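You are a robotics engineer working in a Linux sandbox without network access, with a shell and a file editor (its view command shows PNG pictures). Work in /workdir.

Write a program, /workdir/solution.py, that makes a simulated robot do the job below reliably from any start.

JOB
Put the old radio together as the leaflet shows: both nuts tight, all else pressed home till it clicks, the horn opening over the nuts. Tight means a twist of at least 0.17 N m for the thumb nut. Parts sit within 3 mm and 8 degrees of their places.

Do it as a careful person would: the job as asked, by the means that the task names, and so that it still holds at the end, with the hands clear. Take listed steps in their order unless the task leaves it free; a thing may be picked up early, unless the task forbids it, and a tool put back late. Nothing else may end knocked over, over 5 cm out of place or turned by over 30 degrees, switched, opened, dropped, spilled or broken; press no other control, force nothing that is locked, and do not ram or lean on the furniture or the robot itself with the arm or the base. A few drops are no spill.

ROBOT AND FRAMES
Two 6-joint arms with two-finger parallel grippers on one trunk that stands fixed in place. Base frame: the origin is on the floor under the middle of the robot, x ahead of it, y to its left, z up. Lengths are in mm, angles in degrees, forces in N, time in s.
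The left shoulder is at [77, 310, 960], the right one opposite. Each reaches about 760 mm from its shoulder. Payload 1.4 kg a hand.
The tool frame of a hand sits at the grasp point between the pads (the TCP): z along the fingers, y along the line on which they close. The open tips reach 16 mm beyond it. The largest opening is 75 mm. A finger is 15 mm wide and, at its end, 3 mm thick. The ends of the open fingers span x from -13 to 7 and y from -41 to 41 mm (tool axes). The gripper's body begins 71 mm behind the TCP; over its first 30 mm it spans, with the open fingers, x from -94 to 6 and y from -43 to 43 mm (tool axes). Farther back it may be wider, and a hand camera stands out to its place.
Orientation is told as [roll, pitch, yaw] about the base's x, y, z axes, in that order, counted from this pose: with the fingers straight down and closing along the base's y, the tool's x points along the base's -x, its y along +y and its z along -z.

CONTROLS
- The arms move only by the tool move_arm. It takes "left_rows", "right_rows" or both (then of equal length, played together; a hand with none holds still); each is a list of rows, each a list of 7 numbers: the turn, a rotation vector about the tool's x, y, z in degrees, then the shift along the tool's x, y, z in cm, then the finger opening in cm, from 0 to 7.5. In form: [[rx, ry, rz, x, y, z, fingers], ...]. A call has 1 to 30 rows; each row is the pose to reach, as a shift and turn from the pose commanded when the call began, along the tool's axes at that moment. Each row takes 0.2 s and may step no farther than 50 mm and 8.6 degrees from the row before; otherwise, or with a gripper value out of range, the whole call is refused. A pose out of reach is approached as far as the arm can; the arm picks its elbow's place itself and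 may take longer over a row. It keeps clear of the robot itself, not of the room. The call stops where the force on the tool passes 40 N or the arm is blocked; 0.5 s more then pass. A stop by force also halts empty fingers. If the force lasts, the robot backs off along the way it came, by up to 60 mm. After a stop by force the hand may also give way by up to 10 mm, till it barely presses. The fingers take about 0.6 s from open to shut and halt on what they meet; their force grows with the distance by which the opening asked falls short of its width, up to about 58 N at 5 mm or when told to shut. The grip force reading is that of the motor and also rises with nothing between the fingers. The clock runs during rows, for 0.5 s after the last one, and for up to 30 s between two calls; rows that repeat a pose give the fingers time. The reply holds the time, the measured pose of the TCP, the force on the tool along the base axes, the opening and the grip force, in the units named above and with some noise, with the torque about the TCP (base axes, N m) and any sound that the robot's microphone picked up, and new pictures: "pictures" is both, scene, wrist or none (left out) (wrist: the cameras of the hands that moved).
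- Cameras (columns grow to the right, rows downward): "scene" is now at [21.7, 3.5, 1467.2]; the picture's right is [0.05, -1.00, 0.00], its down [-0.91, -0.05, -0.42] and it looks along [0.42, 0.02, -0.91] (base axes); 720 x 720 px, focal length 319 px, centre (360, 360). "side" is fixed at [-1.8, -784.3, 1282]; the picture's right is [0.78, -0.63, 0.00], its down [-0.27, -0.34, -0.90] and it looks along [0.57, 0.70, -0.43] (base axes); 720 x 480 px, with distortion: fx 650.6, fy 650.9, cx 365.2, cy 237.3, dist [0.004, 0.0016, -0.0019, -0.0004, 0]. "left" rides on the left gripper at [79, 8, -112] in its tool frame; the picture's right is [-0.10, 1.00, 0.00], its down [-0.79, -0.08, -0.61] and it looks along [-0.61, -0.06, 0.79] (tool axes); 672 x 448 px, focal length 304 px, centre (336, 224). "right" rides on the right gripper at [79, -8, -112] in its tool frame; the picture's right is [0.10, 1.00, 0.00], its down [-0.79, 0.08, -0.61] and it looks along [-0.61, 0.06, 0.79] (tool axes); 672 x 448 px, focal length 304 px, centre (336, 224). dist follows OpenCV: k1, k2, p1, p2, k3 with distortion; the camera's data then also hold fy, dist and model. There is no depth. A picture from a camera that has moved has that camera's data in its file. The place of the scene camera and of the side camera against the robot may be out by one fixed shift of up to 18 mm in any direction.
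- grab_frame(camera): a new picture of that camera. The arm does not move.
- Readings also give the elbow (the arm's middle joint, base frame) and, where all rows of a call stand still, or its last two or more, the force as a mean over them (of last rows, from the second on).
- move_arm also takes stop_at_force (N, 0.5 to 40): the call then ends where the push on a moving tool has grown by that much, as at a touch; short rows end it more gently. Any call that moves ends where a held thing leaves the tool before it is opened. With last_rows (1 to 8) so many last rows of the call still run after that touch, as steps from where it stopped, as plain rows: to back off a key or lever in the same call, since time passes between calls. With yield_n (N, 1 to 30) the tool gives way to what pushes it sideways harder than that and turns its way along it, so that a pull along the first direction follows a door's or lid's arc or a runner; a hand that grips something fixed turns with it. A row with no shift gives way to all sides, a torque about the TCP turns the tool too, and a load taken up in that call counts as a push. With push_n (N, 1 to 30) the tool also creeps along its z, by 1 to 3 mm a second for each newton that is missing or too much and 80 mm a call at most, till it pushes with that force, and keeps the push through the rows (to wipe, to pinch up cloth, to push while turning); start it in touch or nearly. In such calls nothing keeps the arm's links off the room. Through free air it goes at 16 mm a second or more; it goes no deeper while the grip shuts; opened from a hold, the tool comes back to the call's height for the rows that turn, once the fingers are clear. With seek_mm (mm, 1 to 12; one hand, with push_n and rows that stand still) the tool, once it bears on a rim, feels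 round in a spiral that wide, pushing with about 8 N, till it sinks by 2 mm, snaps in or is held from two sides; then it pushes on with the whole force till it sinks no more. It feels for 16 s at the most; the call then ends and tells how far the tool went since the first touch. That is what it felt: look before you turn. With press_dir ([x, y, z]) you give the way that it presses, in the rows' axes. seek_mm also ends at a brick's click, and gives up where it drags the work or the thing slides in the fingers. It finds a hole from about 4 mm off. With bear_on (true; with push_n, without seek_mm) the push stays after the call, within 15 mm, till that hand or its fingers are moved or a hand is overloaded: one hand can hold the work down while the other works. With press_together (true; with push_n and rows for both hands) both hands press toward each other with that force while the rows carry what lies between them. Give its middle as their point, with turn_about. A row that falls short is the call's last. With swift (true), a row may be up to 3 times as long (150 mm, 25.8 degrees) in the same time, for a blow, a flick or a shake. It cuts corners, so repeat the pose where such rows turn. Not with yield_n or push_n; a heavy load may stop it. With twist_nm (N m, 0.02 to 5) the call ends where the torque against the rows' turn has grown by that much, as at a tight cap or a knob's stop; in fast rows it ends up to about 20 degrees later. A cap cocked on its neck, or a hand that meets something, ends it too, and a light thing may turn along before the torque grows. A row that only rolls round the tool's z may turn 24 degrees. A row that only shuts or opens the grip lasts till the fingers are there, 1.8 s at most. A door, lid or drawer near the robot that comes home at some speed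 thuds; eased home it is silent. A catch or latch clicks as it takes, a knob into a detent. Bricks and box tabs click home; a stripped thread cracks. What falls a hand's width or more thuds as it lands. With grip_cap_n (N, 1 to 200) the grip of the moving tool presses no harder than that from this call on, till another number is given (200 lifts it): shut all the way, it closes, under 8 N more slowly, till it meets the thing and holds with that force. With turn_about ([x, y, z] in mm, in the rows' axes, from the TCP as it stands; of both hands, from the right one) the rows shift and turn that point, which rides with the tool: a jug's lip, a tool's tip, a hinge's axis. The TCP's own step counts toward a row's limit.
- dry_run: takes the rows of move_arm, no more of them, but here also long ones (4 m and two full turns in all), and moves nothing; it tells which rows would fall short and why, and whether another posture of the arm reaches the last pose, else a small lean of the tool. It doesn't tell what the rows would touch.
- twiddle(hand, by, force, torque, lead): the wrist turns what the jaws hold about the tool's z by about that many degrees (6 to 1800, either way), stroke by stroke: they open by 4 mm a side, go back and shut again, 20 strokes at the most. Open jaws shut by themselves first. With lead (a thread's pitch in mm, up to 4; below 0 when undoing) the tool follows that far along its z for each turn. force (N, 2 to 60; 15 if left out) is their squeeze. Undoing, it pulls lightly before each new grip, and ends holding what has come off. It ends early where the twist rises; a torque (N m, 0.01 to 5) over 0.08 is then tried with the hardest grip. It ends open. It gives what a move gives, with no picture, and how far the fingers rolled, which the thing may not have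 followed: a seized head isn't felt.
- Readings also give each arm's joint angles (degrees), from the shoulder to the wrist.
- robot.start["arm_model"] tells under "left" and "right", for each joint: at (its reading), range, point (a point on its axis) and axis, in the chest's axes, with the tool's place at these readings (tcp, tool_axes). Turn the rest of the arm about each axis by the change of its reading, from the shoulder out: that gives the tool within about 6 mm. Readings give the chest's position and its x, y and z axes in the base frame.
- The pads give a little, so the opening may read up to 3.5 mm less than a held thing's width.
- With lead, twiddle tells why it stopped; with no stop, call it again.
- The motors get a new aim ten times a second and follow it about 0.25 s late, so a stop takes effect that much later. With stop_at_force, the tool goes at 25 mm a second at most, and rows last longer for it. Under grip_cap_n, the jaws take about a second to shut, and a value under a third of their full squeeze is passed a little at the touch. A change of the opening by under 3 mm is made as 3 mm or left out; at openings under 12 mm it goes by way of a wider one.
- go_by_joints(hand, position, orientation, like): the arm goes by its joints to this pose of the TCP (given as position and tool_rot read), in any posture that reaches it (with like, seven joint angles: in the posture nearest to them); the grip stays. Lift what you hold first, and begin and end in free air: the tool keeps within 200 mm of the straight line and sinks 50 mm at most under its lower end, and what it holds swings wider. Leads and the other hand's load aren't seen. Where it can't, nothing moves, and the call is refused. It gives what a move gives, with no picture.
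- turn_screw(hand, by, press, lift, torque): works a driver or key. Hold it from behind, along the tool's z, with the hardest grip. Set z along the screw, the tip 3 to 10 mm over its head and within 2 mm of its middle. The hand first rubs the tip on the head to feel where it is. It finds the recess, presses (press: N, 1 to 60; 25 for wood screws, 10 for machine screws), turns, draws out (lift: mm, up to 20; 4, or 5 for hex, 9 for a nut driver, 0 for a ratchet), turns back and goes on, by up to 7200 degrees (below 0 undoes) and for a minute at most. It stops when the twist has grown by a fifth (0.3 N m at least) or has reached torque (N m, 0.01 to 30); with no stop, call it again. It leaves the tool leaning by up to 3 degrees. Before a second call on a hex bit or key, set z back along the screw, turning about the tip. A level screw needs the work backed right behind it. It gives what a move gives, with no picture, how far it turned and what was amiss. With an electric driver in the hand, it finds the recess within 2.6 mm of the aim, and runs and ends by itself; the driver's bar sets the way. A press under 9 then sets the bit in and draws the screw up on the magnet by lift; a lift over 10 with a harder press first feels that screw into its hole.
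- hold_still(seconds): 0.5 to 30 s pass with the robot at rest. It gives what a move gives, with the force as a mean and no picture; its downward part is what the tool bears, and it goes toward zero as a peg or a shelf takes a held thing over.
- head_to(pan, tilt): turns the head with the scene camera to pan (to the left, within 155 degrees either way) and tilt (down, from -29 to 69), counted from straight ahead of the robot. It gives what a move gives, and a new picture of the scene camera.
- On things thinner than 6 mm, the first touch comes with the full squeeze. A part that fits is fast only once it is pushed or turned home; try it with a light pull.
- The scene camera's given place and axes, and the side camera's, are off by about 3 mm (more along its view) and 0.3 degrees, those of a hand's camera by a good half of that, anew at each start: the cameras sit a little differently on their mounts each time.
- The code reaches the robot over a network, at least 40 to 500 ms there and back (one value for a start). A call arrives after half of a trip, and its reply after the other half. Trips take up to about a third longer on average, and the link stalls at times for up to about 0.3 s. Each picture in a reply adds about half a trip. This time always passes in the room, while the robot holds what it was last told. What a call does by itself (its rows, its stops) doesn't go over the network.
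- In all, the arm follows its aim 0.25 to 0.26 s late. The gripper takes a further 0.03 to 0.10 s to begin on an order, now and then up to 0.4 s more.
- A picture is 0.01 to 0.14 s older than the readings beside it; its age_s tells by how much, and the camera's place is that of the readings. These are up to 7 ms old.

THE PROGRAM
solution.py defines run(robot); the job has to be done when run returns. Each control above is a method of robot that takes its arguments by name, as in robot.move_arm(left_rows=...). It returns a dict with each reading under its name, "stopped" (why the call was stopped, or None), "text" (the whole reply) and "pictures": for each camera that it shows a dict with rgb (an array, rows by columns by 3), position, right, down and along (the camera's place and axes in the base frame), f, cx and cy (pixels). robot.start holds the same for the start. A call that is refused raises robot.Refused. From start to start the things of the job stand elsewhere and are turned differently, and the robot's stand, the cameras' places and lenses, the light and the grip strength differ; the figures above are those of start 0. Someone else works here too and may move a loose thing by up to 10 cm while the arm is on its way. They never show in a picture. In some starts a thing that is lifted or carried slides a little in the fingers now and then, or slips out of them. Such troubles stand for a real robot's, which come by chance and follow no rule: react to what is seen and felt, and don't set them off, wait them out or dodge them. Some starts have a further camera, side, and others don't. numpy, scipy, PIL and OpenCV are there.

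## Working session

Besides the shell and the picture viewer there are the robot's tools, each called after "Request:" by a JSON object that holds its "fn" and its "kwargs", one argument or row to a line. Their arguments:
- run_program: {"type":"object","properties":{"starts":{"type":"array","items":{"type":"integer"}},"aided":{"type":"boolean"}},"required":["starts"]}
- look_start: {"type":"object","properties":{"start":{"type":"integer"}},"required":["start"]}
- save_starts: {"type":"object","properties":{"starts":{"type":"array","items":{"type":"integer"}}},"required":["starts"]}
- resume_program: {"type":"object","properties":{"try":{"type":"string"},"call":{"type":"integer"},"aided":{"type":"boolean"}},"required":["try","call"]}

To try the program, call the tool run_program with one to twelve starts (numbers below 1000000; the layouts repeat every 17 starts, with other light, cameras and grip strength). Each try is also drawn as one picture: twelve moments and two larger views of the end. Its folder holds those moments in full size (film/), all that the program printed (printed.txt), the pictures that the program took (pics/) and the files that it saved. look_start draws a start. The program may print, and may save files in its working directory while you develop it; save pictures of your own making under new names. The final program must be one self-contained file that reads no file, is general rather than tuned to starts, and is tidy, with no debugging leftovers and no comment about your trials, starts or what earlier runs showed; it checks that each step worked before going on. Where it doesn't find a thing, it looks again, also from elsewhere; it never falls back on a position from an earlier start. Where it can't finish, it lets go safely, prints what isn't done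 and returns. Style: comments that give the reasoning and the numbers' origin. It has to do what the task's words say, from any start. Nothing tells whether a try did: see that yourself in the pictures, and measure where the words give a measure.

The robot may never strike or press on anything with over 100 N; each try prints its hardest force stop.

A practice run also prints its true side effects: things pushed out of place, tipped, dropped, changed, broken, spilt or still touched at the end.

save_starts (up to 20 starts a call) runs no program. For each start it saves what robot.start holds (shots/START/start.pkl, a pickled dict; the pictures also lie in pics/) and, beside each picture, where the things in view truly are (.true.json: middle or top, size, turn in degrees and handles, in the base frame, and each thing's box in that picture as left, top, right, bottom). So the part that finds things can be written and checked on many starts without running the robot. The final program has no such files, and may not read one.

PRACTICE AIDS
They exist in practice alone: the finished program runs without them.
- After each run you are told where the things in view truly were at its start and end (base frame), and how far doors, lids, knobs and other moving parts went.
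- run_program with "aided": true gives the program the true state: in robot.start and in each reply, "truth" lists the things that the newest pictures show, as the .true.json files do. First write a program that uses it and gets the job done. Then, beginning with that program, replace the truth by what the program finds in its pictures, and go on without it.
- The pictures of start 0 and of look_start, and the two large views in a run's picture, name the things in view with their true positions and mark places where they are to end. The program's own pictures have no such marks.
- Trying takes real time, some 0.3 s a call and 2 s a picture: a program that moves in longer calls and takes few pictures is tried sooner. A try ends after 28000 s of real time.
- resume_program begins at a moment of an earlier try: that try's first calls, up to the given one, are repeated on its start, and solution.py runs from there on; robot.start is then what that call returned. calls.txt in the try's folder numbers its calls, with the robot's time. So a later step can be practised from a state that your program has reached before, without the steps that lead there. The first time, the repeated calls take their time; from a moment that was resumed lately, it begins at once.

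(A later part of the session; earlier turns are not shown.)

```bash
cd /workdir; ls; wc -l src/*; ls dev; cat dev/build.sh; cat dev/x6.py dev/x9.py
```

```text
dev
pics
runs
shots
solution.py
src
src_016
src_018
src_019
src_021
start0
v
   280 src/a_geometry.py
   211 src/b_models.py
   280 src/c_vision.py
   293 src/d_arm.py
   486 src/e_bench.py
   340 src/f_plan.py
   659 src/g_work.py
   143 src/z_debug.py
  2692 total
base.py
benches.pkl
build.sh
cab.pkl
cab2.pkl
cabfit.py
colours.pkl
ex2.py
ex_common.py
hornfit.py
kin0.py
kinfit.py
kinfit2.py
kinfit3.py
lib.py
looks.py
mock.py
mont.py
par.py
partviews.py
pv.pkl
pvshow.py
replay.py
shapefit.py
sub.py
t1.py
t10.py
t11.py
t12.py
t13.py
t14.py
t15.py
t16.py
t17.py
t2.py
t20.py
t21.py
t22.py
t23.py
t24.py
t25.py
t26.py
t27.py
t28.py
t29.py
t3.py
t30.py
t31.py
t32.py
t4.py
t5.py
t6.py
t7.py
t8.py
t9.py
tools.py
x1.py
x2.py
x3.py
x4.py
x5.py
x6.py
x7.py
x8.py
x9.py
#!/bin/bash
# build.sh [experiment file]  : debug build;   build.sh final : tidy build
cd /workdir
if [ "$1" = final ]; then cat src/[a-y]_*.py | grep -v '^ *TRACE(' > solution.py
else cat src/[a-y]_*.py src/z_debug.py $1 > solution.py; fi
python -m py_compile solution.py && rm -rf __pycache__ && wc -l solution.py

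PATIENCE = 3


def run(robot):
    w = Worker(Spy(robot))
    w.get_ready()
    keep_state(w, "ready")
    for n, thing in enumerate(w.bench.things[:12]):
        say("STEP", n, thing.kind.name)
        say("RESULT", n, w.mount(thing))
    w.stand_down()
    w.survey()

PATIENCE = 4


def run(robot):
    w = Worker(Spy(robot))
    w.get_ready()
    keep_state(w, "ready")
    for n in (8, 10, 11):
        thing = w.bench.things[n]
        say("STEP", n, thing.kind.name)
        say("RESULT", n, w.mount(thing))
    w.stand_down()
    w.survey()
```

```bash
cd /workdir; cat src/a_geometry.py src/b_models.py
```

```text
import copy
import itertools
from collections import namedtuple

import cv2
import numpy as np
from numpy.lib.stride_tricks import sliding_window_view
from scipy import ndimage
from scipy.optimize import least_squares
from scipy.spatial import ConvexHull
from scipy.spatial.distance import cdist
from scipy.spatial.transform import Rotation

# ---------------------------------------------------------------------------------------------
# Poses. All are 4 x 4 matrices (or stacks of them), in mm and degrees.
# ---------------------------------------------------------------------------------------------

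X, Y, Z = np.eye(3)


def unit(v):
    return v / (np.linalg.norm(v, axis=-1, keepdims=True) + 1e-12)


def pose(rot=None, at=(0, 0, 0)):
    rot, at = np.eye(3) if rot is None else np.asarray(rot), np.asarray(at, float)
    T = np.zeros(np.broadcast_shapes(rot.shape[:-2], at.shape[:-1]) + (4, 4))
    T[..., :3, :3], T[..., :3, 3], T[..., 3, 3] = rot, at, 1
    return T


def shift(v):
    return pose(at=v)


def turn(axis, degrees=1.0, about=(0, 0, 0)):
    """A turn by the rotation vector axis * degrees that leaves the point `about` in place."""
    vector = np.radians(np.asarray(degrees, float)[..., None] * axis)
    rot = Rotation.from_rotvec(vector.reshape(-1, 3)).as_matrix().reshape(vector.shape + (3,))
    return pose(rot, about - rot @ np.asarray(about, float))


def turn_of(T):
    rot = T[..., :3, :3]
    vector = Rotation.from_matrix(rot.reshape(-1, 3, 3)).as_rotvec(degrees=True)
    return vector.reshape(rot.shape[:-1])


def rigid(T):
    """The pose rid of rounding errors, which would grow where it is used on itself."""
    return pose(Rotation.from_matrix(T[:3, :3]).as_matrix(), T[:3, 3])


def inv(T):
    back = np.swapaxes(T[..., :3, :3], -1, -2)
    return pose(back, -(back @ T[..., :3, 3:])[..., 0])


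def carry(T, points):
    """Points (n x 3, or one point) given in the frame T, in T's parent frame."""
    points = np.asarray(points, float)
    if points.ndim == 1:
        return T[..., :3, :3] @ points + T[..., :3, 3]
    return points @ np.swapaxes(T[..., :3, :3], -1, -2) + T[..., None, :3, 3]


def swing(a, b, about=(0, 0, 0)):
    """The shortest turn that takes direction a to direction b."""
    axis = np.cross(a, b)
    return turn(unit(axis), np.degrees(np.arctan2(np.linalg.norm(axis), a @ b)), about)


def angle(a, b):
    return np.degrees(np.arccos(np.clip((unit(a) * unit(b)).sum(-1), -1, 1)))


def line(A, B, step=8.0, turn_step=4.0):
    """Poses on the straight way from A (left out) to B."""
    way, vector = B[:3, 3] - A[:3, 3], turn_of(B @ inv(A))
    n = int(np.ceil(max(np.linalg.norm(way) / step, np.linalg.norm(vector) / turn_step, 1e-6)))
    share = np.arange(1, n + 1) / n
    return pose(turn(vector, share)[:, :3, :3] @ A[:3, :3], A[:3, 3] + share[:, None] * way)


def grid(*axes):
    return np.array(list(itertools.product(*axes)), float)


def spaced(low, high, step):
    return np.linspace(low, high, int(np.ceil((high - low) / step)) + 1)


# ---------------------------------------------------------------------------------------------
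# Shapes. One description of a thing serves to find it in pictures and to keep clear of it.
# ---------------------------------------------------------------------------------------------

WOOD, BRASS, BLACK, CHROME, RED, GREEN, BLUE, BROWN, CREAM, WHITE, PANEL, PINE = range(12)


class Shape:
    """A union of lathed solids, blocks and pipes.

    skin:    surface points with their colours.
    hoops:   circles on curved faces (centre, axis, radius, radial and axial part of the
             normal), from which the outline for any viewpoint follows.
    creases: points on edges (point, tangent, the normals on either side, and whether it shows
             from everywhere; a gentle bend shows only as part of the outline).
    """

    def __init__(self, fine=1.0):
        self.fine = fine
        self.skin, self.hoops, self.creases, self.solids = [], [], [], []

    def _circle(self, T, r, z, step):
        a = np.linspace(0, 2 * np.pi, max(8, int(2 * np.pi * r / step)), endpoint=False)
        out = np.c_[np.cos(a), np.sin(a), 0 * a] @ T[:3, :3].T
        return T[:3, 3] + z * T[:3, 2] + r * out, out

    def _paint(self, points, colour):
        self.skin.append(np.c_[points, np.full(len(points), colour)])

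    def _crease(self, T, r, z, one=(0, 1), other=(0, 1), sharp=True):
        points, out = self._circle(T, r, z, 2 * self.fine)
        normals = [n[0] * out + n[1] * T[:3, 2] for n in (one, other)]
        self.creases.append(np.column_stack([points, np.cross(T[:3, 2], out), *normals,
                                             np.full(len(points), sharp)]))

    def ring(self, centre, inner, outer, colour):
        """A ring painted on a level face."""
        for skin in self.skin:
            r = np.linalg.norm(skin[:, :3] - centre, axis=1)
            skin[(inner <= r) & (r <= outer), 3] = colour
        for r in (inner, outer):
            if r:
                self._crease(shift(centre), r, 0)
        return self

    def lathe(self, profile, T=pose()):
        """profile: (radius, height, colour of the face that begins there), anticlockwise."""
        corners = np.array([p[:2] for p in profile], float)
        sides = np.roll(corners, -1, 0) - corners
        normals = unit(np.c_[sides[:, 1], -sides[:, 0]])
        for i, (corner, side, normal) in enumerate(zip(corners, sides, normals)):
            if corner[0] == 0 and side[0] == 0:
                continue
            n = int(np.ceil(np.linalg.norm(side) / self.fine))
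            for k, (r, z) in enumerate(corner + (np.arange(n)[:, None] + 0.5) / n * side):
                self._paint(self._circle(T, r, z, self.fine)[0], profile[i][2])
                if normal[0] > 0.05 and k % 2 == 0:
                    self.hoops.append([np.r_[T[:3, 3] + z * T[:3, 2], T[:3, 2], r, normal]])
            before, colour = normals[i - 1], profile[i][2]
            bend = before[0] * normal[1] - before[1] * normal[0]
            # In chrome the mirror image jumps even at a gentle bend.
            sharp = bend > 0.8 or colour != profile[i - 1][2] or colour == CHROME
            if corner[0] > 0 and (sharp or bend > 0):
                self._crease(T, *corner, before, normal, sharp)

        def distance(points):
            p = carry(inv(T), points)
            p = np.c_[np.hypot(p[:, 0], p[:, 1]), p[:, 2]]
            near, inside = np.full(len(p), np.inf), np.zeros(len(p), bool)
            for corner, side in zip(corners, sides):
                if corner[0] == 0 and side[0] == 0:
                    continue
                d = p - corner
                along = np.clip(d @ side / (side @ side), 0, 1)
                near = np.minimum(near, np.hypot(*(d - along[:, None] * side).T))
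                if side[1]:
                    share = d[:, 1] / side[1]
                    level = (d[:, 1] >= 0) != (d[:, 1] >= side[1])
                    inside ^= level & (d[:, 0] < share * side[0])
            return np.where(inside, -near, near)

        self.solids.append(distance)
        return self

    def block(self, low, high, colour, rounded=0.0, edged=True):
        low, high = np.array(low, float), np.array(high, float)
        for k, side in itertools.product(range(3), (low, high)):
            self._paint(grid(*[[side[i]] if i == k else spaced(low[i], high[i], self.fine)
                               for i in range(3)]), colour)
        low, high = low + rounded, high - rounded
        for k, a, b in itertools.product(range(3), (-1, 1), (-1, 1)):
            tangent, one, other = np.roll(np.eye(3), -k, 0) * [[1], [a], [b]]
            half = (high - low) / 2
            points = (low + high) / 2 + (one + other) * half
            points = points + spaced(-half[k], half[k], 2 * self.fine)[:, None] * tangent
            store, rest = ((self.hoops, np.r_[tangent, rounded, 1, 0]) if rounded
                           else (self.creases, np.r_[tangent, one, other, 1]))
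            if edged:
                store.append(np.c_[points, np.tile(rest, (len(points), 1))])

        def distance(points):
            d = np.maximum(low - points, points - high)
            return np.linalg.norm(np.maximum(d, 0), axis=1) + np.minimum(d.max(1), 0) - rounded

        self.solids.append(distance)
        return self

    def pipe(self, knots, colour):
        """knots: (x, y, z, radius) along its middle line."""
        knots, balls = np.array(knots, float), []
        for a, b in zip(knots, knots[1:]):
            length, axis = np.linalg.norm(b[:3] - a[:3]), unit(b[:3] - a[:3])
            for k, along in enumerate(spaced(0, length, self.fine)):
                ball = a + (b - a) * along / length
                self._paint(self._circle(shift(ball[:3]) @ swing(Z, axis), ball[3], 0,
                                         self.fine)[0], colour)
                if k % 2 == 0:
                    balls.append(ball)
                    self.hoops.append([np.r_[ball[:3], axis, ball[3], 1, (a[3] - b[3]) / length]])

        def distance(points):
            near = np.full(len(points), np.inf)
            for ball in balls:
                near = np.minimum(near, np.linalg.norm(points - ball[:3], axis=1) - ball[3])
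            return near

        self.solids.append(distance)
        return self

    def done(self):
        skin = np.vstack(self.skin)
        skin = skin[self.distance(skin[:, :3]) > -0.3]
        self.points, self.colours = skin[:, :3], skin[:, 3].astype(int)
        self.normals = unit(np.stack([self.distance(self.points + d) - self.distance(self.points - d)
                                      for d in 0.2 * np.eye(3)], 1))
        self.hoops = np.vstack(self.hoops or [np.zeros((0, 9))])
        self.creases = np.vstack(self.creases or [np.zeros((0, 13))])
        self.low, self.high = self.points.min(0), self.points.max(0)
        self.middle = (self.low + self.high) / 2
        self.radius = np.linalg.norm(self.points - self.middle, axis=1).max()
        cells = np.floor(self.points / (6 * self.fine))
        self.sparse = self.points[np.unique(cells, axis=0, return_index=True)[1]]
        self.table = None
        return self

    def distance(self, points):
        return np.min([solid(points) for solid in self.solids], 0)

    def quick_distance(self, points):
        """The same from a table that reaches 24 mm round the shape; farther out a lower bound."""
        step, origin = 1.5 * self.fine, self.low - 24
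        if self.table is None:
            axes = [np.arange(a, b + 24 + step, step) for a, b in zip(origin, self.high)]
            cells = np.stack(np.meshgrid(*axes, indexing="ij"), -1)
            self.table = self.distance(cells.reshape(-1, 3)).reshape(cells.shape[:3])
        index = (points - origin) / step
        inside = np.clip(index, 0, np.array(self.table.shape) - 1)
        near = ndimage.map_coordinates(self.table, inside.T, order=1)
        beyond = np.linalg.norm(index - inside, axis=1) * step
        return np.where(beyond > 0, np.hypot(near, beyond), near)

    def sunk(self, other, T):
        """The share of another shape, at the pose T in this one's frame, that lies within it."""
        return np.mean(self.quick_distance(carry(T, other.sparse)) < 0)

    def edges(self, eye):
        """The edge points seen from `eye`, each with the normal of its plane through the eye."""
        centre, axis, (r, radial, axial) = self.hoops[:, :3], self.hoops[:, 3:6], self.hoops[:, 6:].T
        up = ((eye - centre) * axis).sum(1)
        level = eye - centre - up[:, None] * axis
        cos = (r - axial * up / radial) / (np.linalg.norm(level, axis=1) + 1e-9)
        some, sin = np.abs(cos) < 1, np.sqrt(np.clip(1 - cos ** 2, 0, 1))
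        points, normals = [], []
        for side in (-1, 1):
            out = cos[:, None] * unit(level) + side * sin[:, None] * np.cross(axis, unit(level))
            points.append((centre + r[:, None] * out)[some])
            normals.append((radial[:, None] * out + axial[:, None] * axis)[some])
        point, tangent, one, other = np.split(self.creases[:, :12], 4, 1)
        ray = unit(eye - point)
        faces = ((ray * one).sum(1) > 0.03).astype(int) + ((ray * other).sum(1) > 0.03)
        shown = (faces == 1) | (faces == 2) & (self.creases[:, 12] > 0)
        points.append(point[shown])
        normals.append(np.cross(tangent, ray)[shown])
        points, normals = np.vstack(points), np.vstack(normals)
        depths = np.r_[0, 1.5 + np.linspace(0, 1, 12 * round(self.fine) ** 2) ** 2 * 1.6 * self.radius]
        rays = points[:, None] + depths[:, None] * unit(eye - points)[:, None]
        seen = self.quick_distance(rays.reshape(-1, 3)).reshape(len(points), -1).min(1) > -0.45
        return points[seen], normals[seen]


# ---------------------------------------------------------------------------------------------
# The radio. Its sizes were measured in hand-camera pictures.
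# The cabinet's frame lies in the middle of its panel: x toward the valves, y toward the coils.
# A part's frame lies at the end that goes in first, with z along the way that it comes out.
# ---------------------------------------------------------------------------------------------

PANEL_HEIGHT = 64
VALVE_SOCKETS = [(42, 135), (42, 75), (42, 15), (42, -45)]
HORN_SOCKET = (40, -122)
COIL_SOCKETS = [(-42, 140), (-42, 92)]
DIALS = [(-42, 35), (-42, -30)]
STUDS = [(-42, -88.4), (-42, -146.4)]


def cabinet_shape():
    shape = Shape(2).block((-80, -170, -12), (80, 170, 0), PANEL)
    shape.block((-84, -174, -54), (84, 174, -12), BROWN, edged=False)
    shape.block((-89, -179, -PANEL_HEIGHT), (89, 179, -54), BROWN, edged=False)
    for at, colour in zip(VALVE_SOCKETS, (RED, WHITE, BRASS, WHITE)):
        shape.ring((*at, 0), 13.6, 21.2, colour)
    shape.ring((*HORN_SOCKET, 0), 21, 26.2, BRASS)
    for ((x, y), colour), pin in itertools.product(zip(COIL_SOCKETS, (GREEN, BLUE)), (-9, 9)):
        shape.ring((x + pin, y, 0), 2.7, 7.6, colour)
    for at, radius, colour in zip(DIALS, (22.1, 14.2), (BROWN, CREAM)):
        shape.ring((*at, 0), 0, radius, colour)
    for at in DIALS:
        shape.lathe([(0, 0, BRASS), (3, 0, BRASS), (3, 12, BRASS), (0, 13, BRASS)], shift((*at, 0)))
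    for at in STUDS:
        shape.lathe([(r, z, BRASS) for r, z in [(0, 0), (7, 0), (7, 2.8), (5.8, 4), (3, 4), (3, 14.3),
                                                (0, 15)]], shift((*at, 0)))
    return shape.done()


def holder_shape():
    """Its top is hardly lighter than the table, so its shaded sides and its holes must tell."""
    shape = Shape(2).block((-35, -60, 0), (35, 60, 20), PINE)
    for skin in shape.skin:
        skin[skin[:, 2] < 19, 3] = BROWN
    for x, y in grid((-9, 9), (-29, 29)):
        shape.ring((x, y, 20), 0, 3, BROWN)
    return shape.done()


def link_shape():
    shape = Shape().block((-38, -8.9, 0), (38, 8.9, 2), BRASS)
    shape.block((-7.9, -6.9, 2), (7.9, 6.9, 17.6), BLACK, rounded=1.5)
    return shape.ring((-29, 0, 2), 0, 4, BLACK).ring((29, 0, 2), 0, 4, BLACK).done()


def nut_shape():
    return Shape().lathe([(0, 0, BRASS), (6, 0, BRASS), (6, 5, BRASS), (12.4, 5, BRASS),
                          (12.4, 17, BRASS), (3, 17, BLACK), (0, 17, BLACK)]).done()


def knob_shape(skirt, colour):
    return Shape().lathe([(0, 0, colour), (skirt, 0, colour), (skirt, 2.7, colour),
                          (12.4, 3.5, colour), (12.4, 20.3, colour), (11, 23, colour),
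                          (7, 23, BRASS), (0, 23, BRASS)]).done()


def valve_shape(colour):
    bulb = [(12.3, 22.4), (16.5, 40), (16.5, 57.6), (10.8, 69.3), (10.8, 81.5), (7, 86.2), (0, 87)]
    return Shape().lathe([(0, 0, BLACK), (12.8, 0, BLACK), (12.8, 22.3, colour)]
                         + [(r, z, colour) for r, z in bulb]).done()


def coil_shape(colour):
    shape = Shape().block((-8, -16, 11.5), (8, 16, 27.4), BLACK, rounded=1.5)
    shape.lathe([(14, -7, colour), (25.5, -7, colour), (25.5, 7, colour), (14, 7, colour)],
                shift((0, 0, 51)) @ turn(Y, 90))
    for y in (-9, 9):
        shape.lathe([(0, 0, BRASS), (1.4, 0.6, BRASS), (2, 2, BRASS), (2, 12.5, BRASS),
                     (0, 12.5, BRASS)], shift((0, y, 0)))
    return shape.done()


def horn_shape():
    """The bell opens along x."""
    shape = Shape(2).lathe([(0, 0, BRASS), (19.8, 0, BRASS), (19.8, 27.5, BRASS), (0, 27.5, BRASS)])
    shape.pipe([(x, 0, z, r) for x, z, r in [
        (0, 27, 6.6), (0, 52, 7.1), (-1.4, 59, 7.3), (-5.4, 65, 7.4), (-34.3, 94.2, 8.4),
        (-38.6, 100.6, 8.7), (-40, 108, 9), (-40, 138.5, 10.3), (-37.7, 145.6, 10.6),
        (-31.4, 149.5, 10.9), (-27, 150, 11.2)]], BLACK)
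    flare = [(0, -30), (9, -30), (11.2, -27), (13.4, -6), (19.3, 9), (26.8, 22), (38.6, 32.6)]
    rim = [(53, 42), (56, 42), (56, 45.3)]
    return shape.lathe([(r, z, BLACK) for r, z in flare] + [(r, z, BRASS) for r, z in rim]
                       + [(53, 45.3, BLACK), (0, 45.3, BLACK)], shift((0, 0, 150)) @ turn(Y, 90)).done()


def pinches(width, middle, closing, in_tool=(0, 0, 4), cost=0.0):
    """The grips that close along `closing` on the part's point `middle`, from every side.

    That point comes to lie at `in_tool`. Each row: the tool's pose in the part, width, cost.
    """
    frame = shift(middle) @ swing(Y, unit(np.array(closing) + [1e-6, 0, 0]))
    tools = frame @ turn(Y, np.arange(0, 360, 10)) @ shift(-np.array(in_tool))
    return [(T, width, cost) for T in tools]


def around(axis, start, degrees):
    return [carry(turn(axis, d), start) for d in degrees]


class Kind:
    """A sort of part: its shape, how it may lie on the table and how it may be gripped.

    fold:  how many turns about its z leave it looking the same (24 stands for round).
    downs: for each way that it may lie, roughly which of its directions points down. The first
           so many are `usual` and it may be laid down so; the others come only from a fall.
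    """

    def __init__(self, name, shape, colour, fold, downs, grips=(), usual=1):
        self.name, self.shape, self.colour, self.round = name, shape, colour, fold == 24
        self.spins, self.usual = turn(Z, np.arange(fold) * 360 / fold), usual
        # The share of its edges that a true fit finds at the least. Chrome shows few of its own,
        # and a coil's ring makes up half of them whichever way its base points.
        self.least = {CHROME: 0.38, GREEN: 0.62, BLUE: 0.62}.get(colour, 0.5)
        # Against a neighbour it may lean any way: 36 directions are at most 20 degrees from any.
        up = np.linspace(-0.97, 0.97, 7 if self.round else 36)
        ways = carry(turn(Z, 137.5 * np.arange(len(up))) @ turn(Y, np.degrees(np.arccos(up))), Z)
        self.leans = [self.posed(swing(way, -Z)) for way in ways]
        faces = ConvexHull(shape.points).equations
        self.rests = []
        for down in downs:
            # It settles on the face of its hull that lies that way from its middle.
            depth = -(faces[:, :3] @ shape.middle + faces[:, 3])
            face = np.argmax(faces[:, :3] @ np.array(down, float) / depth)
            self.rests.append(self.posed(swing(unit(faces[face, :3] + [1e-6, 0, 0]), -Z)))
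        if grips:
            self.grips, self.widths, self.costs = map(np.array, zip(*grips))

    def posed(self, turned):
        """Its pose when it is turned so and touches a table at the origin."""
        T = turned @ shift(-self.shape.middle)
        return shift(-carry(T, self.shape.points)[:, 2].min() * Z) @ T

    def lying(self, at, step, rests=None):
        """Its poses on the table at `at`, turned in steps of so many degrees."""
        poses = []
        for rest in self.rests if rests is None else rests:
            span = 360 / len(self.spins) if abs(rest[2, 2]) > 0.99 else 360
            poses += list(shift(at) @ turn(Z, np.arange(0, span, step)) @ rest)
        return np.array(poses)


# Low parts are taken with the fingertips, so that these stay 3 mm clear of what lies below.
# Grips that cost 6 are for a part that has fallen on its side or its head.
TIPS, VERY_TIPS = (2, 0, 9), (2, 0, 12)


def valve_kind(name, colour):
    # Its ends are too short to forgive a miss of some mm.
    grips = (pinches(33, (0, 0, 49), Y) + pinches(21.6, (0, 0, 77), Y, TIPS, 3.0)
             + pinches(25.6, (0, 0, 11), Y, TIPS, 2.0))
    return Kind(name, valve_shape(colour), colour, 24, [(1, 0, -0.5), -Z], grips, 2)


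def knob_kind(name, skirt, colour):
    grips = pinches(24.8, (0, 0, 14), Y, TIPS) + pinches(2 * skirt, (0, 0, 1.4), Y, TIPS, 6.0)
    return Kind(name, knob_shape(skirt, colour), colour, 24, [-Z, Z, X], grips)


def coil_kind(name, colour):
    grips = pinches(16, (0, 0, 21), X, TIPS, 0.5) + pinches(14, (0, 0, 70), X, cost=0.5)
    grips += pinches(32, (0, 0, 19), Y, VERY_TIPS, 0.5) + pinches(32, (0, 0, 14), Y, VERY_TIPS, 1.0)
    for slant in (-40, -20, 0, 20, 40):
        grips += pinches(51, (0, 0, 51), carry(turn(X, slant), Y), VERY_TIPS, abs(slant) / 60)
    # With one finger in the ring the hand may stand any way round, which helps in a corner.
    for out in around(X, Z, range(-110, 111, 10)):
        grips += pinches(14, 51 * Z + 18.5 * out, out, VERY_TIPS, 2.5)
    return Kind(name, coil_shape(colour), colour, 2, [X, Y], grips)


def horn_kind():
    grips = []
    for closing in around(Z, Y, range(0, 360, 15)):
        grips += pinches(14, (0, 0, 44), closing, (-2, 0, 2))
        grips += pinches(15.8, (-17, 0, 77), carry(turn(Y, -45), closing), (-2, 0, 2), 0.5)
        grips += pinches(19.3, (-40, 0, 122), closing, (-4, 0, -2), 1.0)
        grips += pinches(22.5, (-31, 0, 148), carry(turn(Y, 70), closing), (-2, 0, 2), 1.0)
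        grips += pinches(26, (-19, 0, 150), carry(turn(Y, 90), closing), (-2, 0, 2), 2.5)
    downs = [(1, 0, 0.4), (-0.03, 0, -1), (1, 0, -0.5), Y, -Y]
    return Kind("horn", horn_shape(), BLACK, 1, downs, grips, 3)


CABINET = cabinet_shape()
HOLDER = Kind("coil holder", holder_shape(), BROWN, 2, [-Z])
LINK = Kind("link", link_shape(), BRASS, 2, [-Z, Y, Z],
            pinches(13.8, (0, 0, 12.5), Y, TIPS) + pinches(15.8, (0, 0, 12.5), X, TIPS)
            + pinches(15.8, (0, 0, 12), X, VERY_TIPS, 6.0) + pinches(17.8, (0, 0, 1), Y, TIPS, 6.0)
            + pinches(17.6, (0, 0, 8.8), Z, VERY_TIPS, 6.0))
NUT = Kind("thumb nut", nut_shape(), BRASS, 24, [-Z, Z, (1, 0, 0.1), (1, 0, -1)],
           pinches(24.8, (0, 0, 12), Y, (1, 0, 9)) + pinches(24.8, (0, 0, 8.5), Y, VERY_TIPS, 6.0))
BROWN_KNOB, CREAM_KNOB = knob_kind("brown knob", 24, BROWN), knob_kind("cream knob", 16, CREAM)
RED_VALVE, GOLD_VALVE = valve_kind("red valve", RED), valve_kind("gold valve", BRASS)
SILVER_VALVE = valve_kind("silver valve", CHROME)
GREEN_COIL, BLUE_COIL = coil_kind("green coil", GREEN), coil_kind("blue coil", BLUE)
HORN = horn_kind()
PARTS = [LINK, NUT, NUT, BROWN_KNOB, CREAM_KNOB, RED_VALVE, SILVER_VALVE, GOLD_VALVE, SILVER_VALVE,
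         GREEN_COIL, BLUE_COIL, HORN]


# Where each of these goes, in the leaflet's order: its socket, how far above the panel its lower
# end sits when home and when it first meets rim or pin, and its turn about the upright.
SEATS = ([(np.mean(STUDS, 0), 4, 15, 90)] + [(at, 6, 16, 0) for at in STUDS]
         + [(at, 0, 13, 0) for at in DIALS] + [(at, -11.5, 0, 0) for at in VALVE_SOCKETS]
         + [(at, -11.5, 0, 90) for at in COIL_SOCKETS] + [(HORN_SOCKET, -11.5, 0, 180)])
DEPTHS = [meets - home for _, home, meets, _ in SEATS]
SEATS = [shift((*at, home)) @ turn(Z, degrees) for at, home, _, degrees in SEATS]
```

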